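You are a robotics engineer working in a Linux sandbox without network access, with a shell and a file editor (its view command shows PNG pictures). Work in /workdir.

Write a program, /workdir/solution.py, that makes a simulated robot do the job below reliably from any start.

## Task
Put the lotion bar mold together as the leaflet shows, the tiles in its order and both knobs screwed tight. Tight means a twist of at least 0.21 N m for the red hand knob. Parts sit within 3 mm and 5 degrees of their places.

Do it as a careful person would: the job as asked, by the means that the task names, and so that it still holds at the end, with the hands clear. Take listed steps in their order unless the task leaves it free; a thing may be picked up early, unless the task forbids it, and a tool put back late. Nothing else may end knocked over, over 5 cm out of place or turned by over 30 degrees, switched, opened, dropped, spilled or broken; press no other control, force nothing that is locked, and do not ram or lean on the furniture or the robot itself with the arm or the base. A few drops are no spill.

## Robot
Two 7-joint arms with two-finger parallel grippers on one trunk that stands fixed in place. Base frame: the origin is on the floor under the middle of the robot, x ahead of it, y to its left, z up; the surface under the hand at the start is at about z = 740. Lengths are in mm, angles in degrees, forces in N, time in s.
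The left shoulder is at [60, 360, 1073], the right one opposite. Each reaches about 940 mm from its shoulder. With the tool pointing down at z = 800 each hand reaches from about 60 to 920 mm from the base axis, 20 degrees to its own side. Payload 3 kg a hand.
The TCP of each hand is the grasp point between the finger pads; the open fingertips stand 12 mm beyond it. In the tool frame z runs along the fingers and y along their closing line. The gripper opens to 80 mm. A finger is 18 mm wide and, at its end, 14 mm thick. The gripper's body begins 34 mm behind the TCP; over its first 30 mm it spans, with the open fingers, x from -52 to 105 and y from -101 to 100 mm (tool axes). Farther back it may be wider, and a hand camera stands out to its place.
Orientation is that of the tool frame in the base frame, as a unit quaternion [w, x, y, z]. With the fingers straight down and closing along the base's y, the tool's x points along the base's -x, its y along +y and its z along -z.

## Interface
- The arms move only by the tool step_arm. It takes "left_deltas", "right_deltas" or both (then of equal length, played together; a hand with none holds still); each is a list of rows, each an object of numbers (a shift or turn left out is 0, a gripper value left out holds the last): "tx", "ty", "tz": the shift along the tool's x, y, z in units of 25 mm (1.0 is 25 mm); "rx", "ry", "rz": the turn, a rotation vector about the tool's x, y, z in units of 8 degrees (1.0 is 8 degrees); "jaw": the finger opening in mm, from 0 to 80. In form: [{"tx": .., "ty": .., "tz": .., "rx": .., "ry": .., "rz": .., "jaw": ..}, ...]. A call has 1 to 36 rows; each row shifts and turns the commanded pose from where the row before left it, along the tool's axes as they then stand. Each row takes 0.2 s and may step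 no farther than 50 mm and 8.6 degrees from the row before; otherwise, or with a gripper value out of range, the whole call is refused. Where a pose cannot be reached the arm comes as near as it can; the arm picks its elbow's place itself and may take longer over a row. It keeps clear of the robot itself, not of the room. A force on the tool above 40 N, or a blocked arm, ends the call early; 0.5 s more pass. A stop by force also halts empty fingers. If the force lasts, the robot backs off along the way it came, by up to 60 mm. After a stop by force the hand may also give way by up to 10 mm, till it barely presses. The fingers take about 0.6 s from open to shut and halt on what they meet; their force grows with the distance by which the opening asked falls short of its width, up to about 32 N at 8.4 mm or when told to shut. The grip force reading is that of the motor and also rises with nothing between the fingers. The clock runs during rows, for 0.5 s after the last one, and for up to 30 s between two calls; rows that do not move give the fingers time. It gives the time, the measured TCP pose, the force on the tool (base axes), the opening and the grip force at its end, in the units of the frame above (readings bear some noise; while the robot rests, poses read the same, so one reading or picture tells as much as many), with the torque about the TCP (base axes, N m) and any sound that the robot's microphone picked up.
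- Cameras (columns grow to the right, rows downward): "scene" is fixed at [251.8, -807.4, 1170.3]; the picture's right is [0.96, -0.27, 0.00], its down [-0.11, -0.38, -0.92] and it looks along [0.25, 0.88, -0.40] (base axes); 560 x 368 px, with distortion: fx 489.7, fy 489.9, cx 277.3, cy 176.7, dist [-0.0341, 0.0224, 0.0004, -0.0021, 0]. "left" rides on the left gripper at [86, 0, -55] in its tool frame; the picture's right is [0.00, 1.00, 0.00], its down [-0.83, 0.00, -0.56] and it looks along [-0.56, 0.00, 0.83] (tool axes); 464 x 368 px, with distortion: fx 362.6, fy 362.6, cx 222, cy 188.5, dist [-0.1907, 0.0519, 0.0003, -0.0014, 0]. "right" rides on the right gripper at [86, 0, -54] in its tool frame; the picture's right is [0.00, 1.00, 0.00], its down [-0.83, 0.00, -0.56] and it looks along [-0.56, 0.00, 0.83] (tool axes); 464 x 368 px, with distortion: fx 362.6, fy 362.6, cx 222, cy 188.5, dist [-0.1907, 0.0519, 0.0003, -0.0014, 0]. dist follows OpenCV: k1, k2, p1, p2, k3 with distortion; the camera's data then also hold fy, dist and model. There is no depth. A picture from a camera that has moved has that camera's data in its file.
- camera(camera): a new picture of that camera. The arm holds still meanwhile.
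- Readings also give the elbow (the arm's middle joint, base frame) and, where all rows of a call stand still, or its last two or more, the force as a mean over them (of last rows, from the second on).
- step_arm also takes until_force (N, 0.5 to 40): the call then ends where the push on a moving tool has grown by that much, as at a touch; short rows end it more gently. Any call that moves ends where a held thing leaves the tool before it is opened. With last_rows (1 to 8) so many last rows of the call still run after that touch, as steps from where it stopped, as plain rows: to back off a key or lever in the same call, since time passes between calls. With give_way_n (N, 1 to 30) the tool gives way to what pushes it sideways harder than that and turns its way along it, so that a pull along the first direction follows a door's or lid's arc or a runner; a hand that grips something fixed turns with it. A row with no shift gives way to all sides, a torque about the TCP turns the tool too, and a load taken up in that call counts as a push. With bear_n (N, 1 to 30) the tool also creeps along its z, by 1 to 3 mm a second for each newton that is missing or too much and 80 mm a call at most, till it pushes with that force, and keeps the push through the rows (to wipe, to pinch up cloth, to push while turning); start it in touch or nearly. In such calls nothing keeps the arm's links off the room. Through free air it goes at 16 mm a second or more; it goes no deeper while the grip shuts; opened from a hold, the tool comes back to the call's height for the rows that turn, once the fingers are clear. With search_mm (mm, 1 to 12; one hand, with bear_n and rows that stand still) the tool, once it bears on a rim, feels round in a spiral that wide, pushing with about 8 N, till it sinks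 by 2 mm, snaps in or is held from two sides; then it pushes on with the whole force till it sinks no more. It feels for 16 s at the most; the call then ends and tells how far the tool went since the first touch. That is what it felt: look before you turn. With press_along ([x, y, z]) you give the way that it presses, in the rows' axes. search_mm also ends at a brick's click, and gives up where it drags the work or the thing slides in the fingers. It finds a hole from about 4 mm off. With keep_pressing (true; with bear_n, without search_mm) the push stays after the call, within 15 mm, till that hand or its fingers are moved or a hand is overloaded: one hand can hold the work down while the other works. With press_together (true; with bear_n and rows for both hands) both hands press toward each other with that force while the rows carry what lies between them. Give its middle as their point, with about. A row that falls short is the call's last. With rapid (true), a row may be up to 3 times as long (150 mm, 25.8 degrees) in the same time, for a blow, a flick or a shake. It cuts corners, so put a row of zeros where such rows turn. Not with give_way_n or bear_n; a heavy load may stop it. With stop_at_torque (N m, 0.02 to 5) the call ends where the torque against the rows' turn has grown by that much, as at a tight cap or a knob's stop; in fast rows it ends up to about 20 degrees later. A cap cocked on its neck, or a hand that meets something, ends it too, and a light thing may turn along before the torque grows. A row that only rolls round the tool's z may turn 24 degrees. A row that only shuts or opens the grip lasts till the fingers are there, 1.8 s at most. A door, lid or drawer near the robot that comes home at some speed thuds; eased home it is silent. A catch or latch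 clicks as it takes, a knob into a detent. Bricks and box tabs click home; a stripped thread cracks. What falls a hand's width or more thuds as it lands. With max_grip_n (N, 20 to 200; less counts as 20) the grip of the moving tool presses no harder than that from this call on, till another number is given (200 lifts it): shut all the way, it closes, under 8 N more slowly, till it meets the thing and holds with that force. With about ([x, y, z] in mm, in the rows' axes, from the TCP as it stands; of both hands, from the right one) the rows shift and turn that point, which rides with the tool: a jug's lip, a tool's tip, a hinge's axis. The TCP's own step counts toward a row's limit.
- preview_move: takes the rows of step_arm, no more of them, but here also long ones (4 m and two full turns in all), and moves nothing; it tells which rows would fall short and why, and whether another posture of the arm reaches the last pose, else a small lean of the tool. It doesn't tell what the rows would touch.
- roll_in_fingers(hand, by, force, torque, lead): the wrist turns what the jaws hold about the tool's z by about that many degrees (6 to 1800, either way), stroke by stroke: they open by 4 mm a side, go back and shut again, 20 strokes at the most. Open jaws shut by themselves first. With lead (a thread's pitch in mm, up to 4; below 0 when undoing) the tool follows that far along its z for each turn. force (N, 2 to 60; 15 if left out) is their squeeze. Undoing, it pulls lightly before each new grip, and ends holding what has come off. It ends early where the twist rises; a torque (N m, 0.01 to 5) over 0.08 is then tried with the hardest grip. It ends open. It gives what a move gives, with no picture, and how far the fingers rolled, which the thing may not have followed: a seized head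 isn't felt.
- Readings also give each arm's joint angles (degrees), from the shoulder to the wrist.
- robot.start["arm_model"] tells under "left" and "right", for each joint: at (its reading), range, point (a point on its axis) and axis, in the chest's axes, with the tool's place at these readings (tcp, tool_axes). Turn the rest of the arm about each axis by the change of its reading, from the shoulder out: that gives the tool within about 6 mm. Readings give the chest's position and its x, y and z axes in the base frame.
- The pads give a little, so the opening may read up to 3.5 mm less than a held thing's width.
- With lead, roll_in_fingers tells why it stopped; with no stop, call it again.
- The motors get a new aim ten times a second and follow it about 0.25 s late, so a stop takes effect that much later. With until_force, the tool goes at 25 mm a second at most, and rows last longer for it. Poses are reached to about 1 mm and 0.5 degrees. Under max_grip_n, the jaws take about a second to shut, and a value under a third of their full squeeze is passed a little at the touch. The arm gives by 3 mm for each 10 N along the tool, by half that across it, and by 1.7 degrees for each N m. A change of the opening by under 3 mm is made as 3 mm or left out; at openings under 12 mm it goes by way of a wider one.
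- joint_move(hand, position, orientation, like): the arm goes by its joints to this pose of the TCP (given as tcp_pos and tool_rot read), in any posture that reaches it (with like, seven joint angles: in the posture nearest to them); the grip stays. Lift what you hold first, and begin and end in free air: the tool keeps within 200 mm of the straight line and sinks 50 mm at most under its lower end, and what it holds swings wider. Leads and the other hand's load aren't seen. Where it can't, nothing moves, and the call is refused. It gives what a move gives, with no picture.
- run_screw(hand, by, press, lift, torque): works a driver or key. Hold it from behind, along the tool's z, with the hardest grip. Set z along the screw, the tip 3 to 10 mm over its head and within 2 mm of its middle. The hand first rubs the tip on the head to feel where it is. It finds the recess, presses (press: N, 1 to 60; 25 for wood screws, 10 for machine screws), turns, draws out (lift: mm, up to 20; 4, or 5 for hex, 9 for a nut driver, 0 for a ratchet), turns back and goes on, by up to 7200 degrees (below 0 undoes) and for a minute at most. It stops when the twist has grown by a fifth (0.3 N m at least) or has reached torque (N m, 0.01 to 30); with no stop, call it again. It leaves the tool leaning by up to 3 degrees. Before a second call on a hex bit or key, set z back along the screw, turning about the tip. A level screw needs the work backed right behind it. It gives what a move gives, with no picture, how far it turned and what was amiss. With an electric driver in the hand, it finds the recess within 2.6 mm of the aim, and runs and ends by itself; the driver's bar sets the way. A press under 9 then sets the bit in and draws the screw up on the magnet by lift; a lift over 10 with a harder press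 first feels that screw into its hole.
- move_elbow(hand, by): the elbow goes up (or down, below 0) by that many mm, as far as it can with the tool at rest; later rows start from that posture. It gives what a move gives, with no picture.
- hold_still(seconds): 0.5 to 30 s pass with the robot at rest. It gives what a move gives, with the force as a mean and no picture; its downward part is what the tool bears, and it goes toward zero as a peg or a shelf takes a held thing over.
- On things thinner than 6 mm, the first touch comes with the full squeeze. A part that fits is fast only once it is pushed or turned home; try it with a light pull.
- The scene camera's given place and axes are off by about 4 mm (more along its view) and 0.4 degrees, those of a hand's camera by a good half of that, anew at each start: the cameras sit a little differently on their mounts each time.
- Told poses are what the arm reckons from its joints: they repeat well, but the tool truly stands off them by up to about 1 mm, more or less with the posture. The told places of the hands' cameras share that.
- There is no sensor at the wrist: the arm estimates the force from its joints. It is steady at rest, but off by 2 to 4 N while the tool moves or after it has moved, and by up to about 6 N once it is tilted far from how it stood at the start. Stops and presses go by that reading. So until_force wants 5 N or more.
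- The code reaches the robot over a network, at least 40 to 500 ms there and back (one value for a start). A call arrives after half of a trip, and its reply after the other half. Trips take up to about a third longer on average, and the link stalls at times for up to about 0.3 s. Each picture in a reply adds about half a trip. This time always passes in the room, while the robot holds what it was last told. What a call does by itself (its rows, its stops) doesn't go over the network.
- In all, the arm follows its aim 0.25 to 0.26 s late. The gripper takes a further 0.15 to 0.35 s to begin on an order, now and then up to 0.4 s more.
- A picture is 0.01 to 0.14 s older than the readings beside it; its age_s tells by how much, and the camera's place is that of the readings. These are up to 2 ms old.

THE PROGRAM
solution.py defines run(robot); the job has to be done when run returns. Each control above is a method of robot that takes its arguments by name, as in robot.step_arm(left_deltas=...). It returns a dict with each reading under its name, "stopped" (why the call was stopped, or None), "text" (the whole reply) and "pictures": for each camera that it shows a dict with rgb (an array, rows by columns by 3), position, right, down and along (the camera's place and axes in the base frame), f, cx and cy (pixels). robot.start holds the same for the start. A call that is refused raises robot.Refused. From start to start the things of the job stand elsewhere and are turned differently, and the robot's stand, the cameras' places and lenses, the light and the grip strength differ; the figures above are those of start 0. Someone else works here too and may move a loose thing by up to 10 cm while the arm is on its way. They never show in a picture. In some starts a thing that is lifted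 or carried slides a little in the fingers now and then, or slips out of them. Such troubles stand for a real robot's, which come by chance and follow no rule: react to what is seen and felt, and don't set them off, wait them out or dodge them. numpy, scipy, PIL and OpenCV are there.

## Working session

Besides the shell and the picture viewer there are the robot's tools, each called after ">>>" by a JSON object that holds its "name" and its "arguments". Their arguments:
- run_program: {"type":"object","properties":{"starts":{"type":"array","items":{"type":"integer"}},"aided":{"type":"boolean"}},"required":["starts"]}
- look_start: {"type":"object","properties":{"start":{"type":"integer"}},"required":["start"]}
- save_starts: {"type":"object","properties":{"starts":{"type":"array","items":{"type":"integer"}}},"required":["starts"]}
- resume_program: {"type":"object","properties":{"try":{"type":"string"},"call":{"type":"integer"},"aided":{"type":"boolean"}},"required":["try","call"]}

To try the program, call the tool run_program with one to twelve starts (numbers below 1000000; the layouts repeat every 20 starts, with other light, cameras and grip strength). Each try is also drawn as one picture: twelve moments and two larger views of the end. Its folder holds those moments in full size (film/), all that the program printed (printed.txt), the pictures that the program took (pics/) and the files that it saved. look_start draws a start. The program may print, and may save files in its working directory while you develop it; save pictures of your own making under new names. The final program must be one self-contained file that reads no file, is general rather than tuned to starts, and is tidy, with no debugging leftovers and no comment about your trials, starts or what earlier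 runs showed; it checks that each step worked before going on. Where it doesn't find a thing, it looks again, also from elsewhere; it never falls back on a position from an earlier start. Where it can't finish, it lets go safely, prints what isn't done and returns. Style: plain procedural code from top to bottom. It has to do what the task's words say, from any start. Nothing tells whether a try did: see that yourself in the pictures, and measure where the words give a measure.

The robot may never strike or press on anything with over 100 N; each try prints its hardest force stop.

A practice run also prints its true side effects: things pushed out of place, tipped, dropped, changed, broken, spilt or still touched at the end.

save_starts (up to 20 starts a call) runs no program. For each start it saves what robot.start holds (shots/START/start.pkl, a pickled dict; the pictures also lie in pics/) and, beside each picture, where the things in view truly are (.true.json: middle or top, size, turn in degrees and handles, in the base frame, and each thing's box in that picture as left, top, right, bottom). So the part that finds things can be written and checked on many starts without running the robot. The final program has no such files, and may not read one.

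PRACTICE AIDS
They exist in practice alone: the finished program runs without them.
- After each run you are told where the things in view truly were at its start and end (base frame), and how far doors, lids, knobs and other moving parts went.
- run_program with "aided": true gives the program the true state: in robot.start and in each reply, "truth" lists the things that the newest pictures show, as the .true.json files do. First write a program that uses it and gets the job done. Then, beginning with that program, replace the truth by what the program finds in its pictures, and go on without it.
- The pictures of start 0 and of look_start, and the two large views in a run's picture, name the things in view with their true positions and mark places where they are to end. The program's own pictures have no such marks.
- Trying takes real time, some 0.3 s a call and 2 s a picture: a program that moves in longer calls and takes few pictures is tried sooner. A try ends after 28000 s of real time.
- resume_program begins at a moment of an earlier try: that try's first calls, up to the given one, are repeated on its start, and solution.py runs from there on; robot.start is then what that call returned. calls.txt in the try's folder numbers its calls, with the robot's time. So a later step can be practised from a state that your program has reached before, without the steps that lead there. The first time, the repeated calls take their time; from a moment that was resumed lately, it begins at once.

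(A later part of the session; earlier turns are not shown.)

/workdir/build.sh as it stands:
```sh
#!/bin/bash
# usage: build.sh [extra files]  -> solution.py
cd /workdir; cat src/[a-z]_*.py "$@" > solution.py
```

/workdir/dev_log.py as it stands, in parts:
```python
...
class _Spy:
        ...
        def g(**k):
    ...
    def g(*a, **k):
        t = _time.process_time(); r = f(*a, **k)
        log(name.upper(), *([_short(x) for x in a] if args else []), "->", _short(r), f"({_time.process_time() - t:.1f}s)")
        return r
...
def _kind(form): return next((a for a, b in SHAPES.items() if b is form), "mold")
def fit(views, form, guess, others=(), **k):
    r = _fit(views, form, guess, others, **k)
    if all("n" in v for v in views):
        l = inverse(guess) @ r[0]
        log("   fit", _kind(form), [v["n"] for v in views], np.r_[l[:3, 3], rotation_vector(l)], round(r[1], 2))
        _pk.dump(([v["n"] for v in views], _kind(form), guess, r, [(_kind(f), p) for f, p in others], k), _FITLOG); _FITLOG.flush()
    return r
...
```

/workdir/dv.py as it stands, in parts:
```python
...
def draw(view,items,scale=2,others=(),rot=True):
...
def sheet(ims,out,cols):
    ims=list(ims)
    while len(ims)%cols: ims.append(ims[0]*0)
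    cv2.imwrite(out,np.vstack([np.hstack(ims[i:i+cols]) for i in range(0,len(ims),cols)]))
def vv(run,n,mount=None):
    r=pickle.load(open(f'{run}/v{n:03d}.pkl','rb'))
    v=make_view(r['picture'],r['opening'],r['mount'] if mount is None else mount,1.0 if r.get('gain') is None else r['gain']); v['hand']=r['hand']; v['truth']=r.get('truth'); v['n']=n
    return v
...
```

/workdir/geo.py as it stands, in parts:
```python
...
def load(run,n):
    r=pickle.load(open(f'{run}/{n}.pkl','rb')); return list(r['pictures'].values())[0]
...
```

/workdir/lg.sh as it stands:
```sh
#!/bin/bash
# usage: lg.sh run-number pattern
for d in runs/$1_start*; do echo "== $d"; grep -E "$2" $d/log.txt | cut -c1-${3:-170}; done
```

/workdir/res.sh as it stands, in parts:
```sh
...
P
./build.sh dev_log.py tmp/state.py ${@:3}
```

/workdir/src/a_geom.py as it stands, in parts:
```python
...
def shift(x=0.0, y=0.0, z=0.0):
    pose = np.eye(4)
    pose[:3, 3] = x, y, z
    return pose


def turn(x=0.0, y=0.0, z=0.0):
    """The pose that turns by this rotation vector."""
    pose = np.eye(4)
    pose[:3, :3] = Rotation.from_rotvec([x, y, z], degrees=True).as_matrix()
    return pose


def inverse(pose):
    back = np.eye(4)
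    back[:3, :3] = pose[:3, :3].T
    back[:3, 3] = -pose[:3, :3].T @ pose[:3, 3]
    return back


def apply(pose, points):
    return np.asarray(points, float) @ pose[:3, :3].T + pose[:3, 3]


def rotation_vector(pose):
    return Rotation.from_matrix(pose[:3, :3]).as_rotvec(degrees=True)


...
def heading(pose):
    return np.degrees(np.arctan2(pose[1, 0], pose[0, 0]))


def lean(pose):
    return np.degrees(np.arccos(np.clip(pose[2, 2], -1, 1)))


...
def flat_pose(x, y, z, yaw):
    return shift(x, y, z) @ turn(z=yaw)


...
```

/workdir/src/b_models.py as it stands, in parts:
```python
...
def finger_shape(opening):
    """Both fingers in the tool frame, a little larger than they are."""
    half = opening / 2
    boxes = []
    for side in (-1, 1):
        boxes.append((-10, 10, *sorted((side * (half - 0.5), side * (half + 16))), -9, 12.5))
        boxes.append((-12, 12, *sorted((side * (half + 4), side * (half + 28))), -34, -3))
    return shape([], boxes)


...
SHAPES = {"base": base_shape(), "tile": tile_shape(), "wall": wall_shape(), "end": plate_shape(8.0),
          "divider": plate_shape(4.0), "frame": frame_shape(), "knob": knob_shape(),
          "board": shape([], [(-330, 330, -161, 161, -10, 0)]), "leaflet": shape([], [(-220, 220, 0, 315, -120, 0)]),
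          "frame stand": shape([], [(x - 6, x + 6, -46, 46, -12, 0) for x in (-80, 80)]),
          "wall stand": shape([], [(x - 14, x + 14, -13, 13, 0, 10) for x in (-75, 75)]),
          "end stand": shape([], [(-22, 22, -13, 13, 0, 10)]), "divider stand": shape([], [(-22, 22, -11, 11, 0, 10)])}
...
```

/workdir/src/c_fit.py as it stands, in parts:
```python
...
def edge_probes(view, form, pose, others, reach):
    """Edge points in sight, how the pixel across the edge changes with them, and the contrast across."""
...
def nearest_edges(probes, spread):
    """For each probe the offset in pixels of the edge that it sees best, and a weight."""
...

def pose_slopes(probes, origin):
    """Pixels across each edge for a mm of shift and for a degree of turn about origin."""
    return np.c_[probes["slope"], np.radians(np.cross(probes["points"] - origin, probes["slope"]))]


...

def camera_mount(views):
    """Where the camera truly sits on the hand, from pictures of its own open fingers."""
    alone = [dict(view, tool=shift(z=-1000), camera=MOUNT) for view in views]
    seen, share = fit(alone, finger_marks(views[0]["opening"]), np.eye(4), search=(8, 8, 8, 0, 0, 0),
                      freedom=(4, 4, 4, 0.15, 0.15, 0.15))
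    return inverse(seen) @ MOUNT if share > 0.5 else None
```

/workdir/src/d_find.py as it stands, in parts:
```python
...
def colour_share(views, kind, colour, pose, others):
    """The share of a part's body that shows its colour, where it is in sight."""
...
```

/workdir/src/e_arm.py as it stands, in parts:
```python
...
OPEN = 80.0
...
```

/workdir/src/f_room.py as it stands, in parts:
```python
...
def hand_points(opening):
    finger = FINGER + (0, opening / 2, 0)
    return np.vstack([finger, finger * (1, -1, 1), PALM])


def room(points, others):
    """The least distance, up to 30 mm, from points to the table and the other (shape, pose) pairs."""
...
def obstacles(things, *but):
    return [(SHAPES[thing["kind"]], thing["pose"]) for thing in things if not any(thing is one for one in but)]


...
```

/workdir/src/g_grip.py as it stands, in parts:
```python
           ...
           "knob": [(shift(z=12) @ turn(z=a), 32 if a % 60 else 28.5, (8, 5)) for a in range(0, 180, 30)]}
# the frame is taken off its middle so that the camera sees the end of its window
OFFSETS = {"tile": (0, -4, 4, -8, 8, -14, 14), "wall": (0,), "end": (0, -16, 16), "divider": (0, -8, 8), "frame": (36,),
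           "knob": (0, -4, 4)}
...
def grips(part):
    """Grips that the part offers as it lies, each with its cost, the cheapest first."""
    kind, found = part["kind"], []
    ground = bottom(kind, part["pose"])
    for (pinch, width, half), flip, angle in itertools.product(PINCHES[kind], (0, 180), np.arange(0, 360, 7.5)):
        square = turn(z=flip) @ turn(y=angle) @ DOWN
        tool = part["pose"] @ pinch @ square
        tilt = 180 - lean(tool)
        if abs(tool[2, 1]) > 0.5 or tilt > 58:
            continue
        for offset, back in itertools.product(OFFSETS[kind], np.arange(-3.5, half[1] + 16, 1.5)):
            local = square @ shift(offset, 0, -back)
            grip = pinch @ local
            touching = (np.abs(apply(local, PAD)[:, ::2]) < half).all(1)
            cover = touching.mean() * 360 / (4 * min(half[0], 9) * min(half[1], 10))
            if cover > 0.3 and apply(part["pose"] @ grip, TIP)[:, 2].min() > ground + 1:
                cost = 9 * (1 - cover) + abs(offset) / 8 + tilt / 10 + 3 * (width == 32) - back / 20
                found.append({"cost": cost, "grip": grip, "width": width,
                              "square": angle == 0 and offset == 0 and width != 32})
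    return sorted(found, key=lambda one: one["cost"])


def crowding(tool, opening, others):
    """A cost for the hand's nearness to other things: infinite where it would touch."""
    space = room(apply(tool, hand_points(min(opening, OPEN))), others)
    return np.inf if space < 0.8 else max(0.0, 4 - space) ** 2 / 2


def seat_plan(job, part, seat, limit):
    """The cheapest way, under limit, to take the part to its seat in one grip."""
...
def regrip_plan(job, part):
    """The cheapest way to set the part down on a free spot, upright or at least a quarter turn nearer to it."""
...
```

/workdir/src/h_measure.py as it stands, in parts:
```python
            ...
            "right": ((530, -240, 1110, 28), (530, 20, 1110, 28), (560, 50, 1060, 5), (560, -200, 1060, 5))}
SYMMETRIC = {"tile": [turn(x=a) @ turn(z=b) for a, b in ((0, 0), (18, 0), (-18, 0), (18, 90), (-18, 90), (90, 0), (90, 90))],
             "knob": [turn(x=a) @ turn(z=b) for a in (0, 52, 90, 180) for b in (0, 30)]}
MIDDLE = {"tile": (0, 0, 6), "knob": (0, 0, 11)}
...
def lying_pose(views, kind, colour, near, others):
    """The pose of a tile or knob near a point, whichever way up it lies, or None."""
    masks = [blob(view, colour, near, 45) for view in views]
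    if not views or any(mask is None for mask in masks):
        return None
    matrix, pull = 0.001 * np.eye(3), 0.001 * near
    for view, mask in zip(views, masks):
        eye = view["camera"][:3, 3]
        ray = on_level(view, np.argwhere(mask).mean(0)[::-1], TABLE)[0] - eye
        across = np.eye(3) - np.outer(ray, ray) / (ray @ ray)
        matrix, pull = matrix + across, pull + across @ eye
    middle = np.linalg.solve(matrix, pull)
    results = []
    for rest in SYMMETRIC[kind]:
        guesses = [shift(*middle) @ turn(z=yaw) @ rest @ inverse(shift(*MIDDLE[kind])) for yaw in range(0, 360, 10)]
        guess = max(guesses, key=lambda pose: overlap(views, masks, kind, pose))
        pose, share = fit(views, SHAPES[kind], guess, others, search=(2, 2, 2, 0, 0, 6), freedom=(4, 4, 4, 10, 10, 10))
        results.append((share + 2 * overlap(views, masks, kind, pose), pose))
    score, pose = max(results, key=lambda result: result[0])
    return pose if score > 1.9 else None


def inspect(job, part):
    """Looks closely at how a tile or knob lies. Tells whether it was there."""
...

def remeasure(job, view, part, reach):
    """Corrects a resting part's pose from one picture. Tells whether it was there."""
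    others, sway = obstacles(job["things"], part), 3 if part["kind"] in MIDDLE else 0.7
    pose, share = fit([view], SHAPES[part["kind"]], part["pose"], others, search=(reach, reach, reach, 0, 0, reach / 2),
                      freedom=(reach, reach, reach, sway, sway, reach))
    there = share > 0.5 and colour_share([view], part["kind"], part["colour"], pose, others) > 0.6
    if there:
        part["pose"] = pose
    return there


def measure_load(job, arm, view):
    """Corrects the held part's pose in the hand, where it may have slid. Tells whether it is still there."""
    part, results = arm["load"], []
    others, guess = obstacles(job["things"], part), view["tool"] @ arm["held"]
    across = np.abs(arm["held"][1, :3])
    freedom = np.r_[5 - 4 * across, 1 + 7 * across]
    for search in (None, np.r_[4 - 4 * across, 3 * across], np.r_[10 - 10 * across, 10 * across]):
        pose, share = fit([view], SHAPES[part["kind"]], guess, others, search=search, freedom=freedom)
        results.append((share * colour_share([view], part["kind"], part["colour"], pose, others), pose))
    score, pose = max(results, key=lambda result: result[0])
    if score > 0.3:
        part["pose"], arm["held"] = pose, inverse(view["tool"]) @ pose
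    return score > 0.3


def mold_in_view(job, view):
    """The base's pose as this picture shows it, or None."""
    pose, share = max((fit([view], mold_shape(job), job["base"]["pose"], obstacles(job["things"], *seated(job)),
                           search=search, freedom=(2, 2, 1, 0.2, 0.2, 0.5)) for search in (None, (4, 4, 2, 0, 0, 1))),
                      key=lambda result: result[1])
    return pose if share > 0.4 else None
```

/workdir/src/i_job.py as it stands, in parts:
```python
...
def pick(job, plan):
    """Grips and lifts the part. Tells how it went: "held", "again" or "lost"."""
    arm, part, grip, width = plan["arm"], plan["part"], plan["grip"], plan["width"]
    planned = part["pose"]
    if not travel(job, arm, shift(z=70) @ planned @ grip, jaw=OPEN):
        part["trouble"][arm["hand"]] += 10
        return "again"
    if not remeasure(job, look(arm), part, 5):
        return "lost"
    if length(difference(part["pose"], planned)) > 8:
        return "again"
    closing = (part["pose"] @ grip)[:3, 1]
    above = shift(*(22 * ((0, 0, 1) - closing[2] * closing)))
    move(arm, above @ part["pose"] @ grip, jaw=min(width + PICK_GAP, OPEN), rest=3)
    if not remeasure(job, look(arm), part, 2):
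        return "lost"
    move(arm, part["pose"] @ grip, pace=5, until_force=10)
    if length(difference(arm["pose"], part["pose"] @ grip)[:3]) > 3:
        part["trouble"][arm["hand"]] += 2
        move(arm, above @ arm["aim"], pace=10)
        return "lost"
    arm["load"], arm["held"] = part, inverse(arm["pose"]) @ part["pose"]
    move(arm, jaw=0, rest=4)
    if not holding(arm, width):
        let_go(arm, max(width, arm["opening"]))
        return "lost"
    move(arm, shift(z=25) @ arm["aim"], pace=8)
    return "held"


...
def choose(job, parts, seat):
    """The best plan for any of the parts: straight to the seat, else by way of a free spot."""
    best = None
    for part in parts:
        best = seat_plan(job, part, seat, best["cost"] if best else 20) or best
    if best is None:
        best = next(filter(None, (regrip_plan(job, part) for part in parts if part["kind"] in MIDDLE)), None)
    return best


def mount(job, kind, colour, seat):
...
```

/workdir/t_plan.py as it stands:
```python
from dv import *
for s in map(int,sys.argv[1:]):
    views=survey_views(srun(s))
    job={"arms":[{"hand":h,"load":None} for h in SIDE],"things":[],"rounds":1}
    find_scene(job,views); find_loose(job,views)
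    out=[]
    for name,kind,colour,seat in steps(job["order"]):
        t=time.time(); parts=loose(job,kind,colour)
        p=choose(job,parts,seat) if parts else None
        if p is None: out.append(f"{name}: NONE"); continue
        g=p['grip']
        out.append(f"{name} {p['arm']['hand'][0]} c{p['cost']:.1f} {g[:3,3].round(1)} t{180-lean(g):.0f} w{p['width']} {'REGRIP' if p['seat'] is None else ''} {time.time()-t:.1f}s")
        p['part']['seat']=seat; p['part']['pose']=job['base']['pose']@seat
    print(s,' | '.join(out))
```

```bash
cd /workdir; cat > t_z.py <<'E'
from dv import *
def fits(run):
    f=open(run+'/fits.pkl','rb'); out=[]
    while True:
        try: out.append(pickle.load(f))
        except EOFError: return out
ims=[]
for run,ns in (('runs/011_start0',(21,22,35,36)),('runs/011_start4',(21,22)),('runs/011_start5',(21,22))):
    F=fits(run)
    for n in ns:
        v=vv(run,n); c=[f for f in F if f[0]==[n] and f[1]=='tile']; b=max(c,key=lambda f:f[3][1])
        im=draw(v,[(SHAPES['tile'],b[3][0])],2)[:300,150:780]; h=inverse(v['tool'])@b[3][0]
        print(run,n,h[:3,3],180-lean(h)); ims.append(im)
sheet(ims,'tmp/a.png',2)
E
python t_z.py
```

```text
runs/011_start0 21 [-0.23  0.01 13.73] 0.06004316661014286
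runs/011_start0 22 [-0.28  0.06 12.36] 5.664444421060807
runs/011_start0 35 [-1.27  0.09 13.45] 0.14828166745678573
runs/011_start0 36 [-1.24  0.07 12.29] 4.4219400587583095
runs/011_start4 21 [-0.32  0.02 14.48] 0.870507887673682
runs/011_start4 22 [-3.37 -1.01 16.94] 1.9575381303210406
runs/011_start5 21 [ 0.39  0.07 14.98] 0.8364380835679412
runs/011_start5 22 [ 1.01  0.1  14.62] 1.311684687413475
```

View /workdir/tmp/a.png

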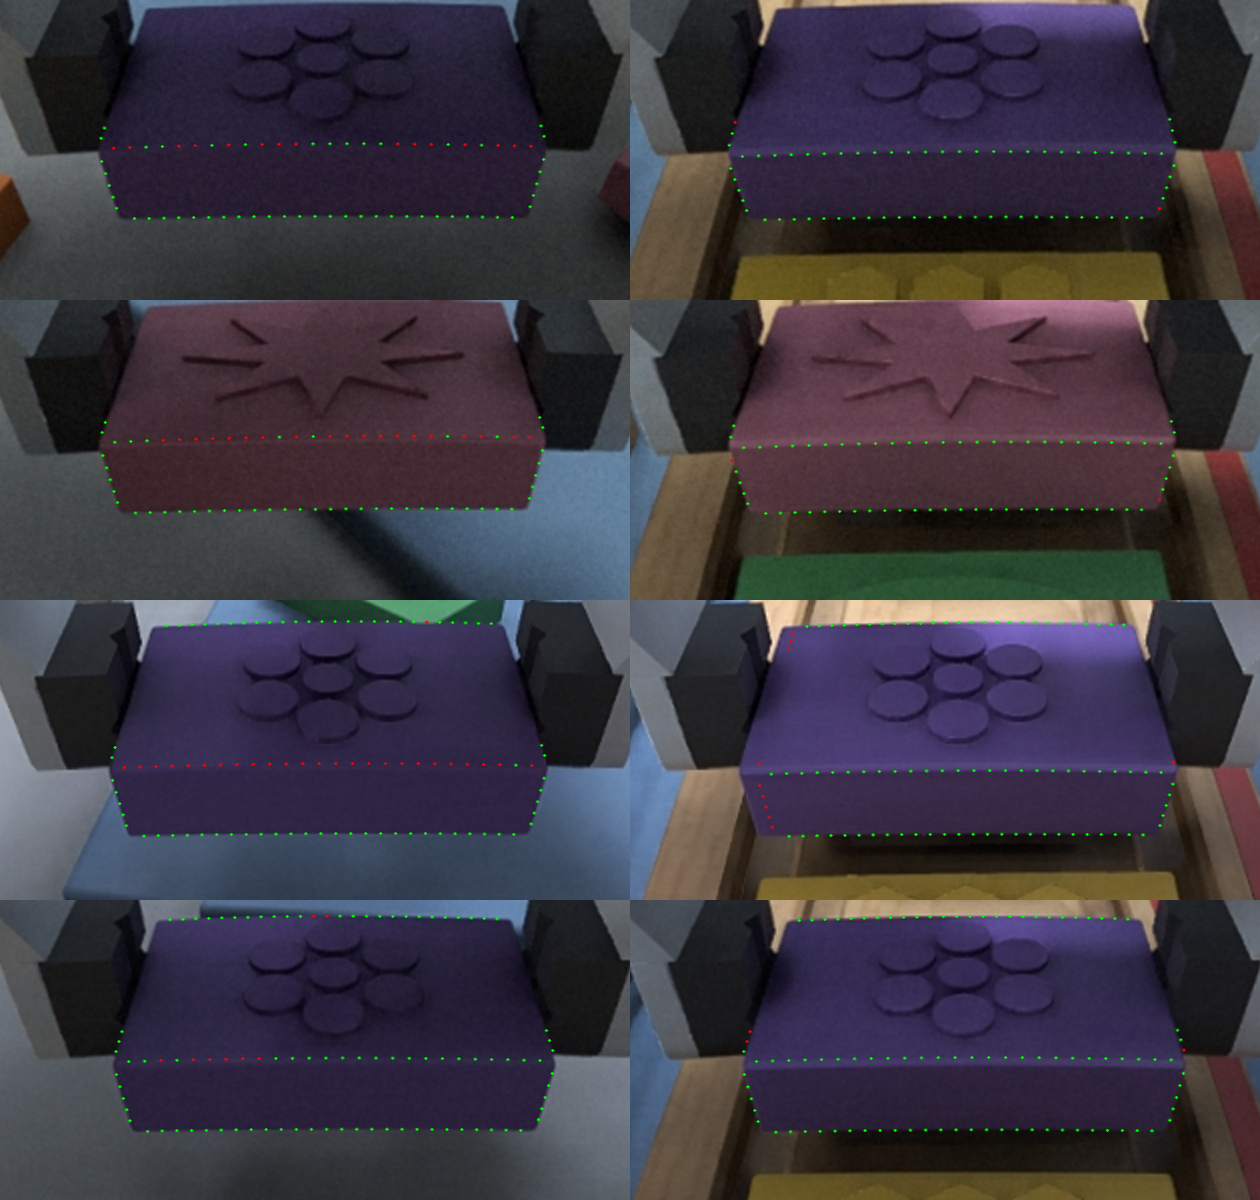

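```bash
cd /workdir; grep -E "lifted|look|hover held" runs/010_start0/log.txt | grep -B3 "hover held" | grep -E "look|hover" | cut -c1-90 | sed -n 10,15p; cat > t_z.py <<'E'
from dv import *
ims=[]
for n in (34,35,36,41,42,43):
    im=draw(vv('runs/010_start0',n),[],1.4)[:260,80:570]; ims.append(im)
sheet(ims,'tmp/a.png',3)
E
python t_z.py
```

```text
[88 138s]  look 35 tool-read [-0.58  0.05 -0.1   0.07 -0.04  0.05]
[90 143s]  look 36 tool-read [-0.42  0.14  0.16  0.12 -0.06  0.04]
[90 143s]  hover held [ 2.65 -0.78  1.44 -0.09 -0.45  0.32] 0.57 w 53.1
[106 163s]  look 42 tool-read [-0.17 -0.04 -0.47  0.03 -0.03 -0.  ]
[108 168s]  look 43 tool-read [-0.19 -0.18 -0.21  0.06 -0.13 -0.03]
[108 168s]  hover held [-1.57  0.55  1.63 -0.02 -0.96 -0.18] 0.91 w 53.8
```

View /workdir/tmp/a.png

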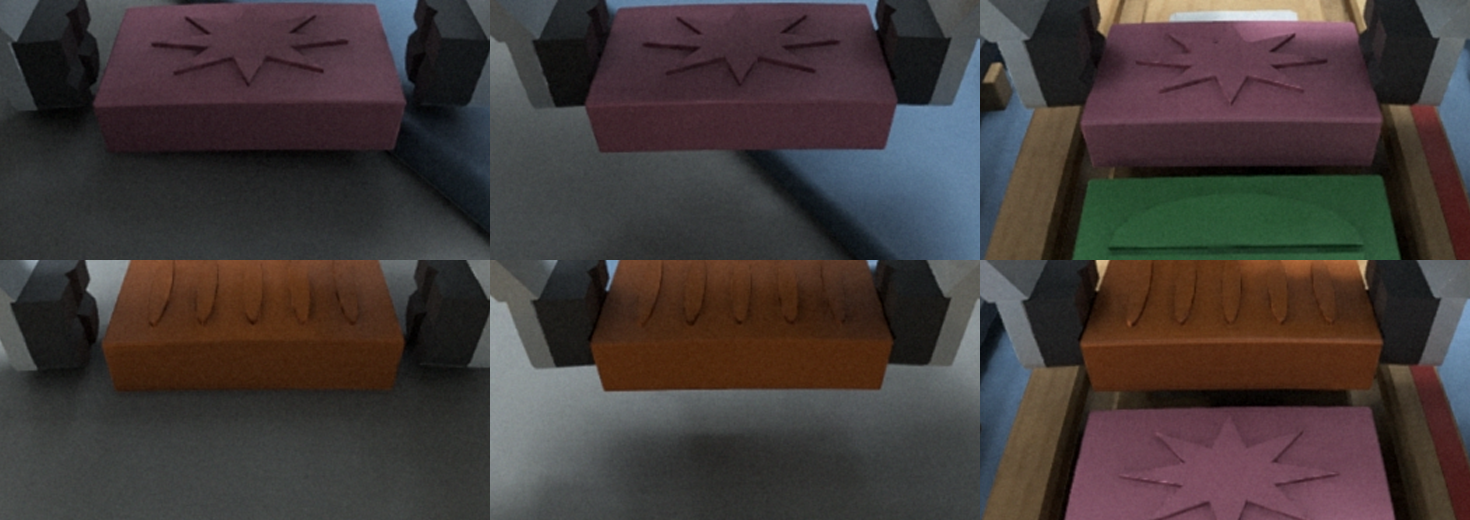

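```bash
cd /workdir; python - <<'E'
p='src/c_fit.py'; s=open(p).read()
i=s.index('def pose_slopes('); j=s.index('def camera_mount(')
s=s[:i]+'''def pose_slopes(probes, frame):
    """Pixels across each edge for a mm of shift along, and a degree of turn about, the frame's axes."""
    turning = np.radians(np.cross(probes["points"] - frame[:3, 3], probes["slope"]))
    return np.c_[probes["slope"] @ frame[:3, :3], turning @ frame[:3, :3]]


def best_step(views, form, pose, frame, others, search):
    """The step, of those up to search along the frame's axes, that lays most edges on edges."""
    slopes = np.abs(np.vstack([pose_slopes(edge_probes(view, form, pose, others, 1), frame) for view in views]))
    if len(slopes) < 10:
        return np.zeros(6)
    sway = np.percentile(slopes, 95, axis=0) * search
    counts = np.ceil(sway / 1.5)
    while np.prod(2 * counts + 1) > 12000:
        counts[counts.argmax()] -= 1
    steps = np.array(list(itertools.product(*[np.linspace(-s, s, 2 * int(n) + 1) * (n > 0)
                                               for s, n in zip(search, counts)])))
    coarseness = max(1.0, (sway / np.maximum(counts, 1)).max())
    reach = int(min(60, (slopes @ search).max())) + 2
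    score = np.zeros(len(steps))
    for view in views:
        probes = edge_probes(view, form, pose, others, reach)
        value = ndimage.gaussian_filter1d(probes["contrast"] / (probes["contrast"] + 0.08), coarseness, axis=1)
        for row, slope in zip(value, pose_slopes(probes, frame)):
            score += np.interp(steps @ slope, probes["offsets"], row)
    return steps[score.argmax()]


def stepped(pose, step):
    return pose @ shift(*step[:3]) @ turn(*step[3:])


def fit(views, form, guess, others, search, freedom, pivot=np.eye(4)):
    """The pose near guess at which the shape's edges lie on the pictures' edges, and the share that do.

    search and freedom are three shifts and three turns along the axes of pivot, a pose on the
    shape: how far to look, and how far the pose is likely to be from the guess.
    """
    frame, back, stiffness = guess @ pivot, inverse(pivot), 1 / np.array(freedom, float) ** 2
    if search is not None:
        frame = stepped(frame, best_step(views, form, guess, frame, others, np.array(search, float)))
    for spread in (3.0, 2.2, 1.6, 1.2, 1.0, 1.0):
        local = inverse(guess @ pivot) @ frame
        matrix, pull = np.diag(stiffness), -stiffness * np.r_[local[:3, 3], rotation_vector(local)]
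        hits = []
        for view in views:
            probes = edge_probes(view, form, frame @ back, others, int(2 * spread) + 1)
            offset, weight = nearest_edges(probes, spread)
            hits += list((np.abs(offset) < 1.0) & (weight > 0.3))
            weight = 0.5 * weight / (1 + (2 * offset / spread) ** 2) ** 2
            slopes = pose_slopes(probes, frame)
            matrix = matrix + slopes.T @ (slopes * weight[:, None])
            pull = pull + slopes.T @ (weight * offset)
        if len(hits) < 12:
            return guess, 0.0
        frame = stepped(frame, np.linalg.solve(matrix, pull))
    return frame @ back, float(np.mean(hits))


'''+s[j:]
s=s.replace('''np.eye(4), search=(8, 8, 8, 0, 0, 0),
                      freedom=(4, 4, 4, 0.15, 0.15, 0.15))''','''np.eye(4), (), search=(8, 8, 8, 0, 0, 0),
                      freedom=(4, 4, 4, 0.15, 0.15, 0.15))''')
open(p,'w').write(s)
p='src/b_models.py'; s=open(p).read()
s=s.replace('side * (half - 0.5), side * (half + 16)','side * (half + 1.4), side * (half + 16)').replace('"""Both fingers in the tool frame, a little larger than they are."""','"""Both fingers in the tool frame."""')
open(p,'w').write(s)

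p='src/g_grip.py'; s=open(p).read()
s=s.replace('''    space = room(apply(tool, hand_points(min(opening, OPEN))), others)
''','''    space = room(apply(shift(z=2) @ tool, hand_points(min(opening, OPEN))), others)
''')
s=s.replace('np.arange(-3.5, half[1] + 16, 1.5)','np.arange(-3.75, half[1] + 16, 1.5)')
s=s.replace('''cost = 9 * (1 - cover) + abs(offset) / 8''','''cost = 9 * (1 - cover) + abs(offset - OFFSETS[kind][0]) / 8''')
s=s.replace('''OFFSETS = {"tile": (0, -4, 4, -8, 8, -14, 14),''','''OFFSETS = {"tile": (-2, 2, -6, 6, -10, 12, -16),''')
s=s.replace('''# the frame is taken off its middle so that the camera sees the end of its window''','''# along the tool's x, the best first: the camera has to see a tile's far edge and the end of the frame's window''')
open(p,'w').write(s)

p='src/h_measure.py'; s=open(p).read()
i=s.index('def remeasure('); j=s.index('def mold_in_view(')
s=s[:i]+'''def remeasure(job, view, part, reach):
    """Corrects a resting part's pose from one picture. Tells whether it was there."""
    others, sway = obstacles(job["things"], part), 0.05 if part["kind"] in MIDDLE else 0.5
    level = turn(*rotation_vector(inverse(part["pose"]))) @ turn(z=heading(part["pose"]))
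    pose, share = fit([view], SHAPES[part["kind"]], part["pose"], others, search=(reach, reach, reach, 0, 0, reach / 2),
                      freedom=(reach, reach, reach, sway, sway, reach), pivot=level)
    there = share > 0.5 and colour_share([view], part["kind"], part["colour"], pose, others) > 0.6
    if there:
        part["pose"] = pose
    return there


def measure_load(job, arm, view):
    """Corrects the held part's pose in the hand. Tells whether it is still there.

    It counts as slid, or as turned between the pads, only if that fits the picture clearly better.
    """
    part, results = arm["load"], []
    others = obstacles(job["things"], part)
    for doubt, search, swing in ((0, None, 0.04), (0.08, (6, 0, 10, 0, 0, 0), 0.04), (0.14, None, 8),
                                 (0.16, (6, 0, 10, 0, 10, 0), 8)):
        pose, share = fit([view], SHAPES[part["kind"]], view["tool"] @ arm["held"], others, search=search,
                          freedom=(3, 0.12, 3, 0.1, swing, 0.1), pivot=inverse(arm["held"]) @ shift(z=5))
        results.append((share * colour_share([view], part["kind"], part["colour"], pose, others) - doubt, pose))
    score, pose = max(results, key=lambda result: result[0])
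    if score > 0.25:
        part["pose"], arm["held"] = pose, inverse(view["tool"]) @ pose
    return score > 0.25


'''+s[j:]
s=s.replace('''    score, pose = max(results, key=lambda result: result[0])
    return pose if score > 1.9 else None
''','''    score, pose = max(results, key=lambda result: result[0])
    if lean(pose) < (4 if kind == "tile" else 9):
        pose = flat_pose(*pose[:3, 3], heading(pose))
    return pose if score > 1.9 else None
''')
s=s.replace("SYMMETRIC","LIES")
open(p,'w').write(s)

p='src/i_job.py'; s=open(p).read()
s=s.replace('''    arm["load"], arm["held"] = part, inverse(arm["pose"]) @ part["pose"]
''','''    miss = inverse(part["pose"] @ grip) @ arm["pose"]
    arm["load"], arm["held"] = part, inverse(grip @ shift(miss[0, 3], 0, miss[2, 3]) @ turn(y=rotation_vector(miss)[1]))
''')
s=s.replace('''    best = None
    for part in parts:
        best = seat_plan(job, part, seat, best["cost"] if best else 20) or best
    if best is None:
        best = next(filter(None, (regrip_plan(job, part) for part in parts if part["kind"] in MIDDLE)), None)
    return best
''','''    best = None
    for part in parts:
        best = seat_plan(job, part, seat, best["cost"] if best else 25) or best
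    if parts[0]["kind"] in MIDDLE and (best is None or best["cost"] > 9):
        plans = filter(None, [best] + [regrip_plan(job, part) for part in parts])
        best = min(plans, key=lambda plan: plan["cost"] + 6 * (plan["seat"] is None), default=None)
    return best
''')
open(p,'w').write(s)
p='dev_log.py'; s=open(p).read()
s=s.replace("def fit(views, form, guess, others=(), **k):","def fit(views, form, guess, others, **k):")
open(p,'w').write(s)
E
cat > par.sh <<'E'
#!/bin/bash
# usage: par.sh script.py a b c ... : runs script once per argument in parallel, output in order
s=$1; shift; for a in "$@"; do echo $a; done | OMP_NUM_THREADS=1 OPENBLAS_NUM_THREADS=1 xargs -P $(nproc) -I{} sh -c "python $s {} > tmp/par_\$(echo {} | tr / _).txt 2>&1"; for a in "$@"; do cat tmp/par_$(echo $a | tr / _).txt; done
E
chmod +x par.sh; nproc
python - <<'E'
s=open('/workdir/t_plan.py').read()
s=s.replace('''out.append(f"{name} {p['arm']['hand'][0]} c{p['cost']:.1f} {g[:3,3].round(1)} t{180-lean(g):.0f} w{p['width']} {'REGRIP' if p['seat'] is None else ''} {time.time()-t:.1f}s")''','''
        if p['cost']>6.5 or p['seat'] is None or kind=='frame': out.append(f"{name} {p['arm']['hand'][0]} c{p['cost']:.1f} {g[:3,3].round()} t{180-lean(g):.0f} w{p['width']} {'REGRIP' if p['seat'] is None else ''}")''')
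open('/workdir/t_plan.py','w').write(s)
E
time ./par.sh t_plan.py $(seq 20 39)
```

```text
2
20 wall: NONE | end: NONE | clamp frame l c1.8 [36. 33. 14.] t0 w12 
21 end r c8.6 [-9.  0. 30.] t38 w8  | clamp frame l c6.2 [36. 33. 17.] t0 w12 
22 yellow tile l c9.0 [17. -0. 16.] t22 w34  | green tile l c2.0 [ 2.  0. 14.] t0 w34 REGRIP | clamp frame l c2.0 [36. 33. 14.] t0 w12  | knob l c8.8 [ 0.  0. 23.] t0 w28.5 
23 green tile l c8.0 [ 0.  8. 19.] t8 w54  | clamp frame l c4.2 [36. 33. 14.] t0 w12  | knob l c8.3 [ 0.  0. 16.] t0 w28.5 
24 wall: NONE | clamp frame l c3.2 [36. 33. 14.] t0 w12 
25 wall: NONE | clamp frame l c2.4 [36. 33. 14.] t0 w12  | knob l c1.9 [ 1. -0. 17.] t8 w28.5 REGRIP
26 clamp frame l c2.0 [36. 33. 14.] t0 w12 
27 end r c8.8 [-9.  0. 30.] t38 w8  | clamp frame l c7.5 [36. 33. 17.] t0 w12 
28 wall: NONE | clamp frame l c2.6 [36. 33. 14.] t0 w12 
29 yellow tile l c8.7 [18. -0. 17.] t22 w34  | green tile l c3.5 [ 2.  0. 16.] t0 w34 REGRIP | wall: NONE | clamp frame r c3.8 [-36.  33.  14.] t0 w12 
30 clamp frame l c2.1 [36. 33. 14.] t0 w12 
31 wall: NONE | clamp frame l c3.2 [36. 33. 14.] t0 w12 
32 wall: NONE | clamp frame l c3.2 [36. 33. 14.] t0 w12 
33 wall: NONE | clamp frame l c2.5 [36. 33. 14.] t0 w12  | knob: NONE
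34 clamp frame l c4.3 [36. 33. 15.] t0 w12  | knob l c2.0 [ 0.  1. 19.] t8 w28.5 REGRIP
35 clamp frame l c3.5 [36. 33. 15.] t0 w12 
36 clamp frame l c2.2 [36. 33. 14.] t0 w12  | knob r c7.5 [-0.  0. 22.] t0 w28.5 
37 clamp frame l c4.8 [36. 33. 15.] t0 w12 
38 yellow tile l c7.0 [ -0. -11.  17.] t22 w54  | wall: NONE | clamp frame l c1.8 [36. 33. 14.] t0 w12  | knob: NONE
39 green tile l c1.7 [-2.  0. 14.] t0 w34 REGRIP | clamp frame l c2.9 [36. 33. 14.] t0 w12 
real	3m34.938s
user	6m43.832s
sys	0m14.384s
```

```bash
cd /workdir; ./build.sh dev_log.py; python -c "import ast;ast.parse(open('solution.py').read())"
```

```text
(no output)
```

>>> {"name": "run_program", "arguments": {"starts": [5,10]}}

```text
start 5: the program ran to its end; ended at 452 s after 250 calls; force stops 0; side effects: none; picture: runs/012_start5/film.png
truly, at the start (base frame, mm): mold base middle [510.0, 61.0, 790.0], turned -88.0 degrees; honeycomb tile middle [480.0, 282.0, 756.0], turned -11.0 degrees; flower tile middle [615.0, 468.0, 746.0], turned 99.0 degrees; leaf tile middle [635.0, 262.0, 756.0], turned 180.0 degrees; star tile middle [483.0, 452.0, 746.0], turned -139.0 degrees; stripe tile middle [380.0, 346.0, 756.0], turned 70.0 degrees; long mold wall middle [372.0, 58.0, 772.0], turned -88.0 degrees; long mold wall middle [418.0, 59.0, 772.0], turned -88.0 degrees; mold end middle [627.0, -180.0, 769.0], turned 2.0 degrees; mold divider middle [584.0, -182.0, 769.0], turned 2.0 degrees; mold divider middle [541.0, -183.0, 769.0], turned 2.0 degrees; mold divider middle [498.0, -184.0, 769.0], turned 2.0 degrees; mold divider middle [455.0, -185.0, 769.0], turned 2.0 degrees; mold end middle [412.0, -186.0, 769.0], turned 2.0 degrees; clamp frame middle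 [624.0, 65.0, 766.0], turned -88.0 degrees; red hand knob middle [414.0, 210.0, 760.0], turned -88.0 degrees
truly, at the end (base frame, mm): mold base middle [510.0, 62.0, 790.0], turned -88.0 degrees; honeycomb tile middle [508.0, 142.0, 776.0], turned -88.0 degrees; flower tile middle [509.0, 102.0, 776.0], turned 92.0 degrees; leaf tile middle [510.0, 62.0, 776.0], turned 92.0 degrees; star tile middle [511.0, 22.0, 776.0], turned 91.0 degrees; stripe tile middle [512.0, -18.0, 776.0], turned 91.0 degrees; long mold wall middle [478.0, 61.0, 786.0], turned -88.0 degrees; long mold wall middle [542.0, 63.0, 786.0], turned -88.0 degrees; mold end middle [507.0, 164.0, 789.0], turned 92.0 degrees; mold divider middle [511.0, 41.0, 789.0], turned 92.0 degrees; mold divider middle [509.0, 81.0, 789.0], turned -88.0 degrees; mold divider middle [512.0, 2.0, 789.0], turned -89.0 degrees; mold divider middle [508.0, 122.0, 789.0], turned 92.0 degrees; mold end middle [513.0, -40.0, 789.0], turned -88.0 degrees; clamp frame middle [610.0, 61.0, 766.0], turned -87.0 degrees; red hand knob middle [414.0, 210.0, 760.0], turned -88.0 degrees
Not done: clamp frame lost

start 10: the program ran to its end; ended at 182 s after 120 calls; force stops 0; side effects: none; picture: runs/012_start10/film.png
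truly, at the start (base frame, mm): mold base middle [564.0, -16.0, 790.0], turned -88.0 degrees; honeycomb tile middle [569.0, 197.0, 756.0], turned 136.0 degrees; flower tile middle [560.0, 283.0, 756.0], turned 27.0 degrees; leaf tile middle [646.0, 197.0, 756.0], turned -88.0 degrees; star tile middle [630.0, 382.0, 746.0], turned 105.0 degrees; stripe tile middle [488.0, 313.0, 756.0], turned -169.0 degrees; long mold wall middle [426.0, -22.0, 772.0], turned -88.0 degrees; long mold wall middle [472.0, -20.0, 772.0], turned -88.0 degrees; mold end middle [684.0, -257.0, 769.0], turned 2.0 degrees; mold divider middle [641.0, -258.0, 769.0], turned 2.0 degrees; mold divider middle [598.0, -260.0, 769.0], turned 2.0 degrees; mold divider middle [555.0, -262.0, 769.0], turned 2.0 degrees; mold divider middle [512.0, -264.0, 769.0], turned 2.0 degrees; mold end middle [469.0, -265.0, 769.0], turned 2.0 degrees; clamp frame middle [678.0, -12.0, 766.0], turned -88.0 degrees; red hand knob middle [481.0, 191.0, 760.0], turned -88.0 degrees
truly, at the end (base frame, mm): mold base middle [564.0, -14.0, 790.0], turned -88.0 degrees; honeycomb tile middle [561.0, 66.0, 776.0], turned 92.0 degrees; flower tile middle [562.0, 26.0, 776.0], turned -87.0 degrees; leaf tile middle [564.0, -14.0, 776.0], turned -88.0 degrees; star tile middle [632.0, 380.0, 746.0], turned 115.0 degrees; stripe tile middle [488.0, 313.0, 756.0], turned -169.0 degrees; long mold wall middle [426.0, -22.0, 772.0], turned -88.0 degrees; long mold wall middle [472.0, -20.0, 772.0], turned -88.0 degrees; mold end middle [684.0, -257.0, 769.0], turned 2.0 degrees; mold divider middle [641.0, -258.0, 769.0], turned 2.0 degrees; mold divider middle [598.0, -260.0, 769.0], turned 2.0 degrees; mold divider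 middle [555.0, -262.0, 769.0], turned 2.0 degrees; mold divider middle [512.0, -264.0, 769.0], turned 2.0 degrees; mold end middle [469.0, -265.0, 769.0], turned 2.0 degrees; clamp frame middle [678.0, -12.0, 766.0], turned -88.0 degrees; red hand knob middle [481.0, 191.0, 760.0], turned -88.0 degrees
Not done: pink tile lost
```

```bash
cd /workdir; sed -n '/MOUNT frame/,$p' runs/012_start5/log.txt | cut -c1-200; sed -n '/MOUNT tile pink/,$p' runs/012_start10/log.txt | grep -v "fit tile \[.*, " | cut -c1-200;  ./lg.sh 012 'PUSH|SITS' 140 | sed 's/<.*>//'
```

```text
[236 428s] MOUNT frame dark
[236 428s] CHOOSE -> PLAN dark frame <[624.2  64.  762.1] h91.9 l0.1> right cost 4.2 grip <[-36.   33.   15.2] h180.0 l180.0> w12 tilt None seat <[ 0.  0. 58.] h180.0 l0.0> (0.1s)
[237 433s]  move r [592.5  26.9 847.4] miss [-0.24 -0.17 -0.4   0.06  0.07 -0.11] F [-1.1 -0.5  0.7] w 79.8 elb [ 264. -215. 1282.] q7 -55.4 {'jaw': 80.0} 
[238 433s]  look 73
[238 433s]    fit frame [73] [ 1.26 -0.22  0.7   0.01 -0.02 -0.52] 0.9
[239 435s]  move r [592.4  28.5 800.1] miss [-0.32 -0.33 -0.2  -0.2   0.3  -0.24] F [ 0.  -1.4  0.7] w 23.2 elb [ 279. -204. 1258.] q7 -54.6 {'jaw': 23.0, 'rest': 3} 
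[240 435s]  look 74
[240 435s]    fit frame [74] [-0.62  0.21  0.28 -0.1   0.05  0.07] 0.8
[241 437s]  move r [592.1  27.9 778.4] miss [-0.1  -0.59  0.65 -0.07 -0.01 -0.3 ] F [-2.2 -0.5  1.3] w 23.2 elb [ 285. -200. 1247.] q7 -54.4 {'pace': 5, 'until_force': 10} 
[242 439s]  move r [592.1  27.6 778.7] miss [-0.15 -0.29  0.22 -0.03 -0.   -0.15] F [-2.5 -0.6  1.6] w 11.3 elb [ 285. -200. 1247.] q7 -54.4 {'jaw': 0, 'rest': 4} 
[243 440s]  move r [592.   27.4 803.8] miss [-0.08 -0.15 -0.89 -0.02 -0.   -0.08] F [-1.3 -0.1  0.3] w 11.3 elb [ 278. -205. 1260.] q7 -54.4 {'pace': 8} 
[243 440s] PICK -> held (0.3s)
[244 442s]   REPLY step_arm {} stopped in row 4 (right hand): the held thing left the tool; the commanded pose is now the measured one | 
[244 442s]  move r [478.5  24.6 858.8] miss [83.32  1.98 19.07 -0.16  0.06 -0.27] F [-0.2 -1.   1.5] w 0.0 elb [ 240. -227. 1311.] q7 -52.4 {} NOT
[245 442s]  look 75
[245 442s] LINE_UP  right <[ 0.  0. 58.] h180.0 l0.0> 12 -> None (0.0s)
[246 444s]  move r [561.8  26.6 950. ] miss [-0.7   0.    0.4  -0.08  0.08 -0.  ] F [-0.9 -0.3  0.7] w 0.0 elb [ 217. -245. 1335.] q7 -52.6 {} 
[247 444s]  look 76
[248 448s]  move r [ 560.  100. 1080.] miss [-0.56 -0.33  0.3   0.13  0.04  0.09] F [-2.8 -1.5  0.4] w 0.0 elb [ 256. -197. 1277.] q7 37.3 {} 
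[249 448s]  look 77
[250 452s]  move r [ 400. -380. 1060.] miss [-0.16 -0.13 -0.5  -0.11 -0.23  0.46] F [ 0.3 -0.8  1.3] w 0.0 elb [ -65. -437. 1364.] q7 9.3 {'rest': 0} 
[102 152s] MOUNT tile pink
[103 156s]  move l [634.9 407.2 856.7] miss [ 0.87  0.14 -1.36  0.2   0.3   0.05] F [-1.3  0.2  0.6] w 79.6 elb [ 263.  360. 1329.] q7 -113.3 {'jaw': 80.0} 
[104 156s]  look 33
[105 159s]  move l [604.7 394.7 856.7] miss [ 0.21  0.07  0.24 -0.14 -0.08 -0.02] F [-1.2 -0.5 -0.1] w 79.6 elb [ 244.  331. 1341.] q7 -43.6 {'jaw': 80.0} 
[106 159s]  look 34
[106 159s] INSPECT  pink tile <[629.4 381.6 739.6] h14.9 l0.0> -> True (1.0s)
[106 159s] CHOOSE -> PLAN pink tile <[629.4 381.6 739.6] h14.9 l0.0> left cost 1.8 grip <[-0.  -2.  14.2] h90.0 l180.0> w54 tilt None seat <[40.  0. 20.] h90.0 l0.0> (0.2s)
[107 162s]  move l [629.9 379.7 823.9] miss [-0.02  0.11  0.1  -0.09  0.07 -0.22] F [-0.3 -0.7 -0.2] w 79.6 elb [ 275.  338. 1317.] q7 -84.6 {'jaw': 80.0} 
[108 162s]  look 35
[108 162s]    fit tile [35] [0.14 0.23 0.24 0.   0.   0.16] 1.0
[109 164s]  move l [630.  379.9 776.1] miss [ 0.1   0.15 -0.74 -0.09  0.07 -0.29] F [-2.9 -1.9  0.5] w 64.6 elb [ 302.  338. 1291.] q7 -85.8 {'jaw': 65.0, 'rest': 3} 
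[110 164s]  look 36
[110 164s]    fit tile [36] [ 0.    0.    0.38  0.   -0.   -0.35] 0.96
[111 166s]  move l [630.  379.9 754.5] miss [ 0.61 -0.25  0.57 -0.09  0.07  0.05] F [-0.8 -0.1  0.1] w 64.6 elb [ 313.  338. 1279.] q7 -86.2 {'pace': 5, 'until_force': 10} 
[112 168s]  move l [630.3 379.8 754.8] miss [ 0.3  -0.12  0.39 -0.05  0.03  0.03] F [-0.8  0.   0. ] w 53.6 elb [ 313.  338. 1279.] q7 -86.2 {'jaw': 0, 'rest': 4} 
[113 169s]   REPLY step_arm {} stopped in row 5 (left hand): the held thing left the tool; the commanded pose is now the measured one | 
[113 169s]  move l [630.4 379.7 780. ] miss [-0.75  0.44 -0.11 -0.09 -0.07  0.01] F [-1.2 -0.9  0.1] w 43.7 elb [ 299.  339. 1294.] q7 -85.4 {'pace': 8} NOT
[113 169s] PICK -> held (0.1s)
[114 174s]  move l [567.2 -59.3 802.2] miss [-0.26 -0.55 -1.22  0.04  0.18 -0.01] F [-1.7  0.  -0.4] w 0.0 elb [ 267.  188. 1258.] q7 -49.5 {} 
[115 174s]  look 37
[115 174s] LINE_UP  left <[40.  0. 20.] h90.0 l0.0> 54 -> None (0.1s)
[116 176s]  move l [567.1 -59.6 950. ] miss [ 0.37 -0.47 -0.63  0.02  0.09 -0.01] F [-1.7  0.2 -0.5] w 0.0 elb [ 227.  224. 1318.] q7 -48.8 {} 
[117 176s]  look 38
[118 179s]  move l [ 560.  100. 1080.] miss [-0.52 -0.14  0.17  0.02 -0.3   0.11] F [ 0.  -1.1 -0.4] w 0.0 elb [ 195.  286. 1361.] q7 21.2 {} 
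[119 179s]  look 39
[120 182s]  move l [ 400.  380. 1060.] miss [ 0.18 -0.24  0.17 -0.23  0.11 -0.23] F [-0.5 -1.5 -0.4] w 0.0 elb [ -65.  442. 1363.] q7 10.0 {'rest': 0} 
== runs/012_start10
[42 69s] PUSH_HOME left  1.61 (0.0s)
[45 73s] SITS  left yellow tile  True (0.2s)
[64 102s] PUSH_HOME left  2.55 (0.0s)
[71 111s] PUSH_HOME left  2.27 (0.0s)
[78 120s] PUSH_HOME left  2.35 (0.0s)
[82 124s] SITS  left purple tile  True (0.2s)
[99 148s] PUSH_HOME left  -0.31 (0.0s)
[102 152s] SITS  left green tile  True (0.3s)
== runs/012_start5
[38 71s] PUSH_HOME left  -0.34 (0.0s)
[41 75s] SITS  left yellow tile  True (0.2s)
[56 101s] PUSH_HOME left  -0.41 (0.0s)
[59 105s] SITS  left purple tile  True (0.3s)
[74 130s] PUSH_HOME left  -0.33 (0.0s)
[77 134s] SITS  left green tile  True (0.3s)
[92 163s] PUSH_HOME left  -0.18 (0.0s)
[95 166s] SITS  left pink tile  True (0.2s)
[110 195s] PUSH_HOME left  -0.23 (0.0s)
[113 198s] SITS  left orange tile  True (0.2s)
[124 215s] PUSH_HOME left  -0.13 (0.0s)
[127 219s] SITS  left pale wall  True (0.3s)
[138 236s] PUSH_HOME left  0.37 (0.0s)
[141 240s] SITS  left pale wall  True (0.4s)
[153 271s] PUSH_HOME right  -1.39 (0.0s)
[156 275s] SITS  right teal end  True (0.3s)
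[167 301s] PUSH_HOME right  -0.26 (0.0s)
[170 304s] SITS  right teal end  True (0.3s)
[183 330s] PUSH_HOME right  2.35 (0.0s)
[186 334s] SITS  right pale divider  True (0.5s)
[198 361s] PUSH_HOME left  -0.36 (0.0s)
[201 365s] SITS  left pale divider  True (0.5s)
[215 393s] PUSH_HOME right  21.47 (0.0s)
[218 397s] SITS  right pale divider  True (0.6s)
[233 425s] PUSH_HOME right  1.31 (0.0s)
[236 428s] SITS  right pale divider  True (0.5s)
```

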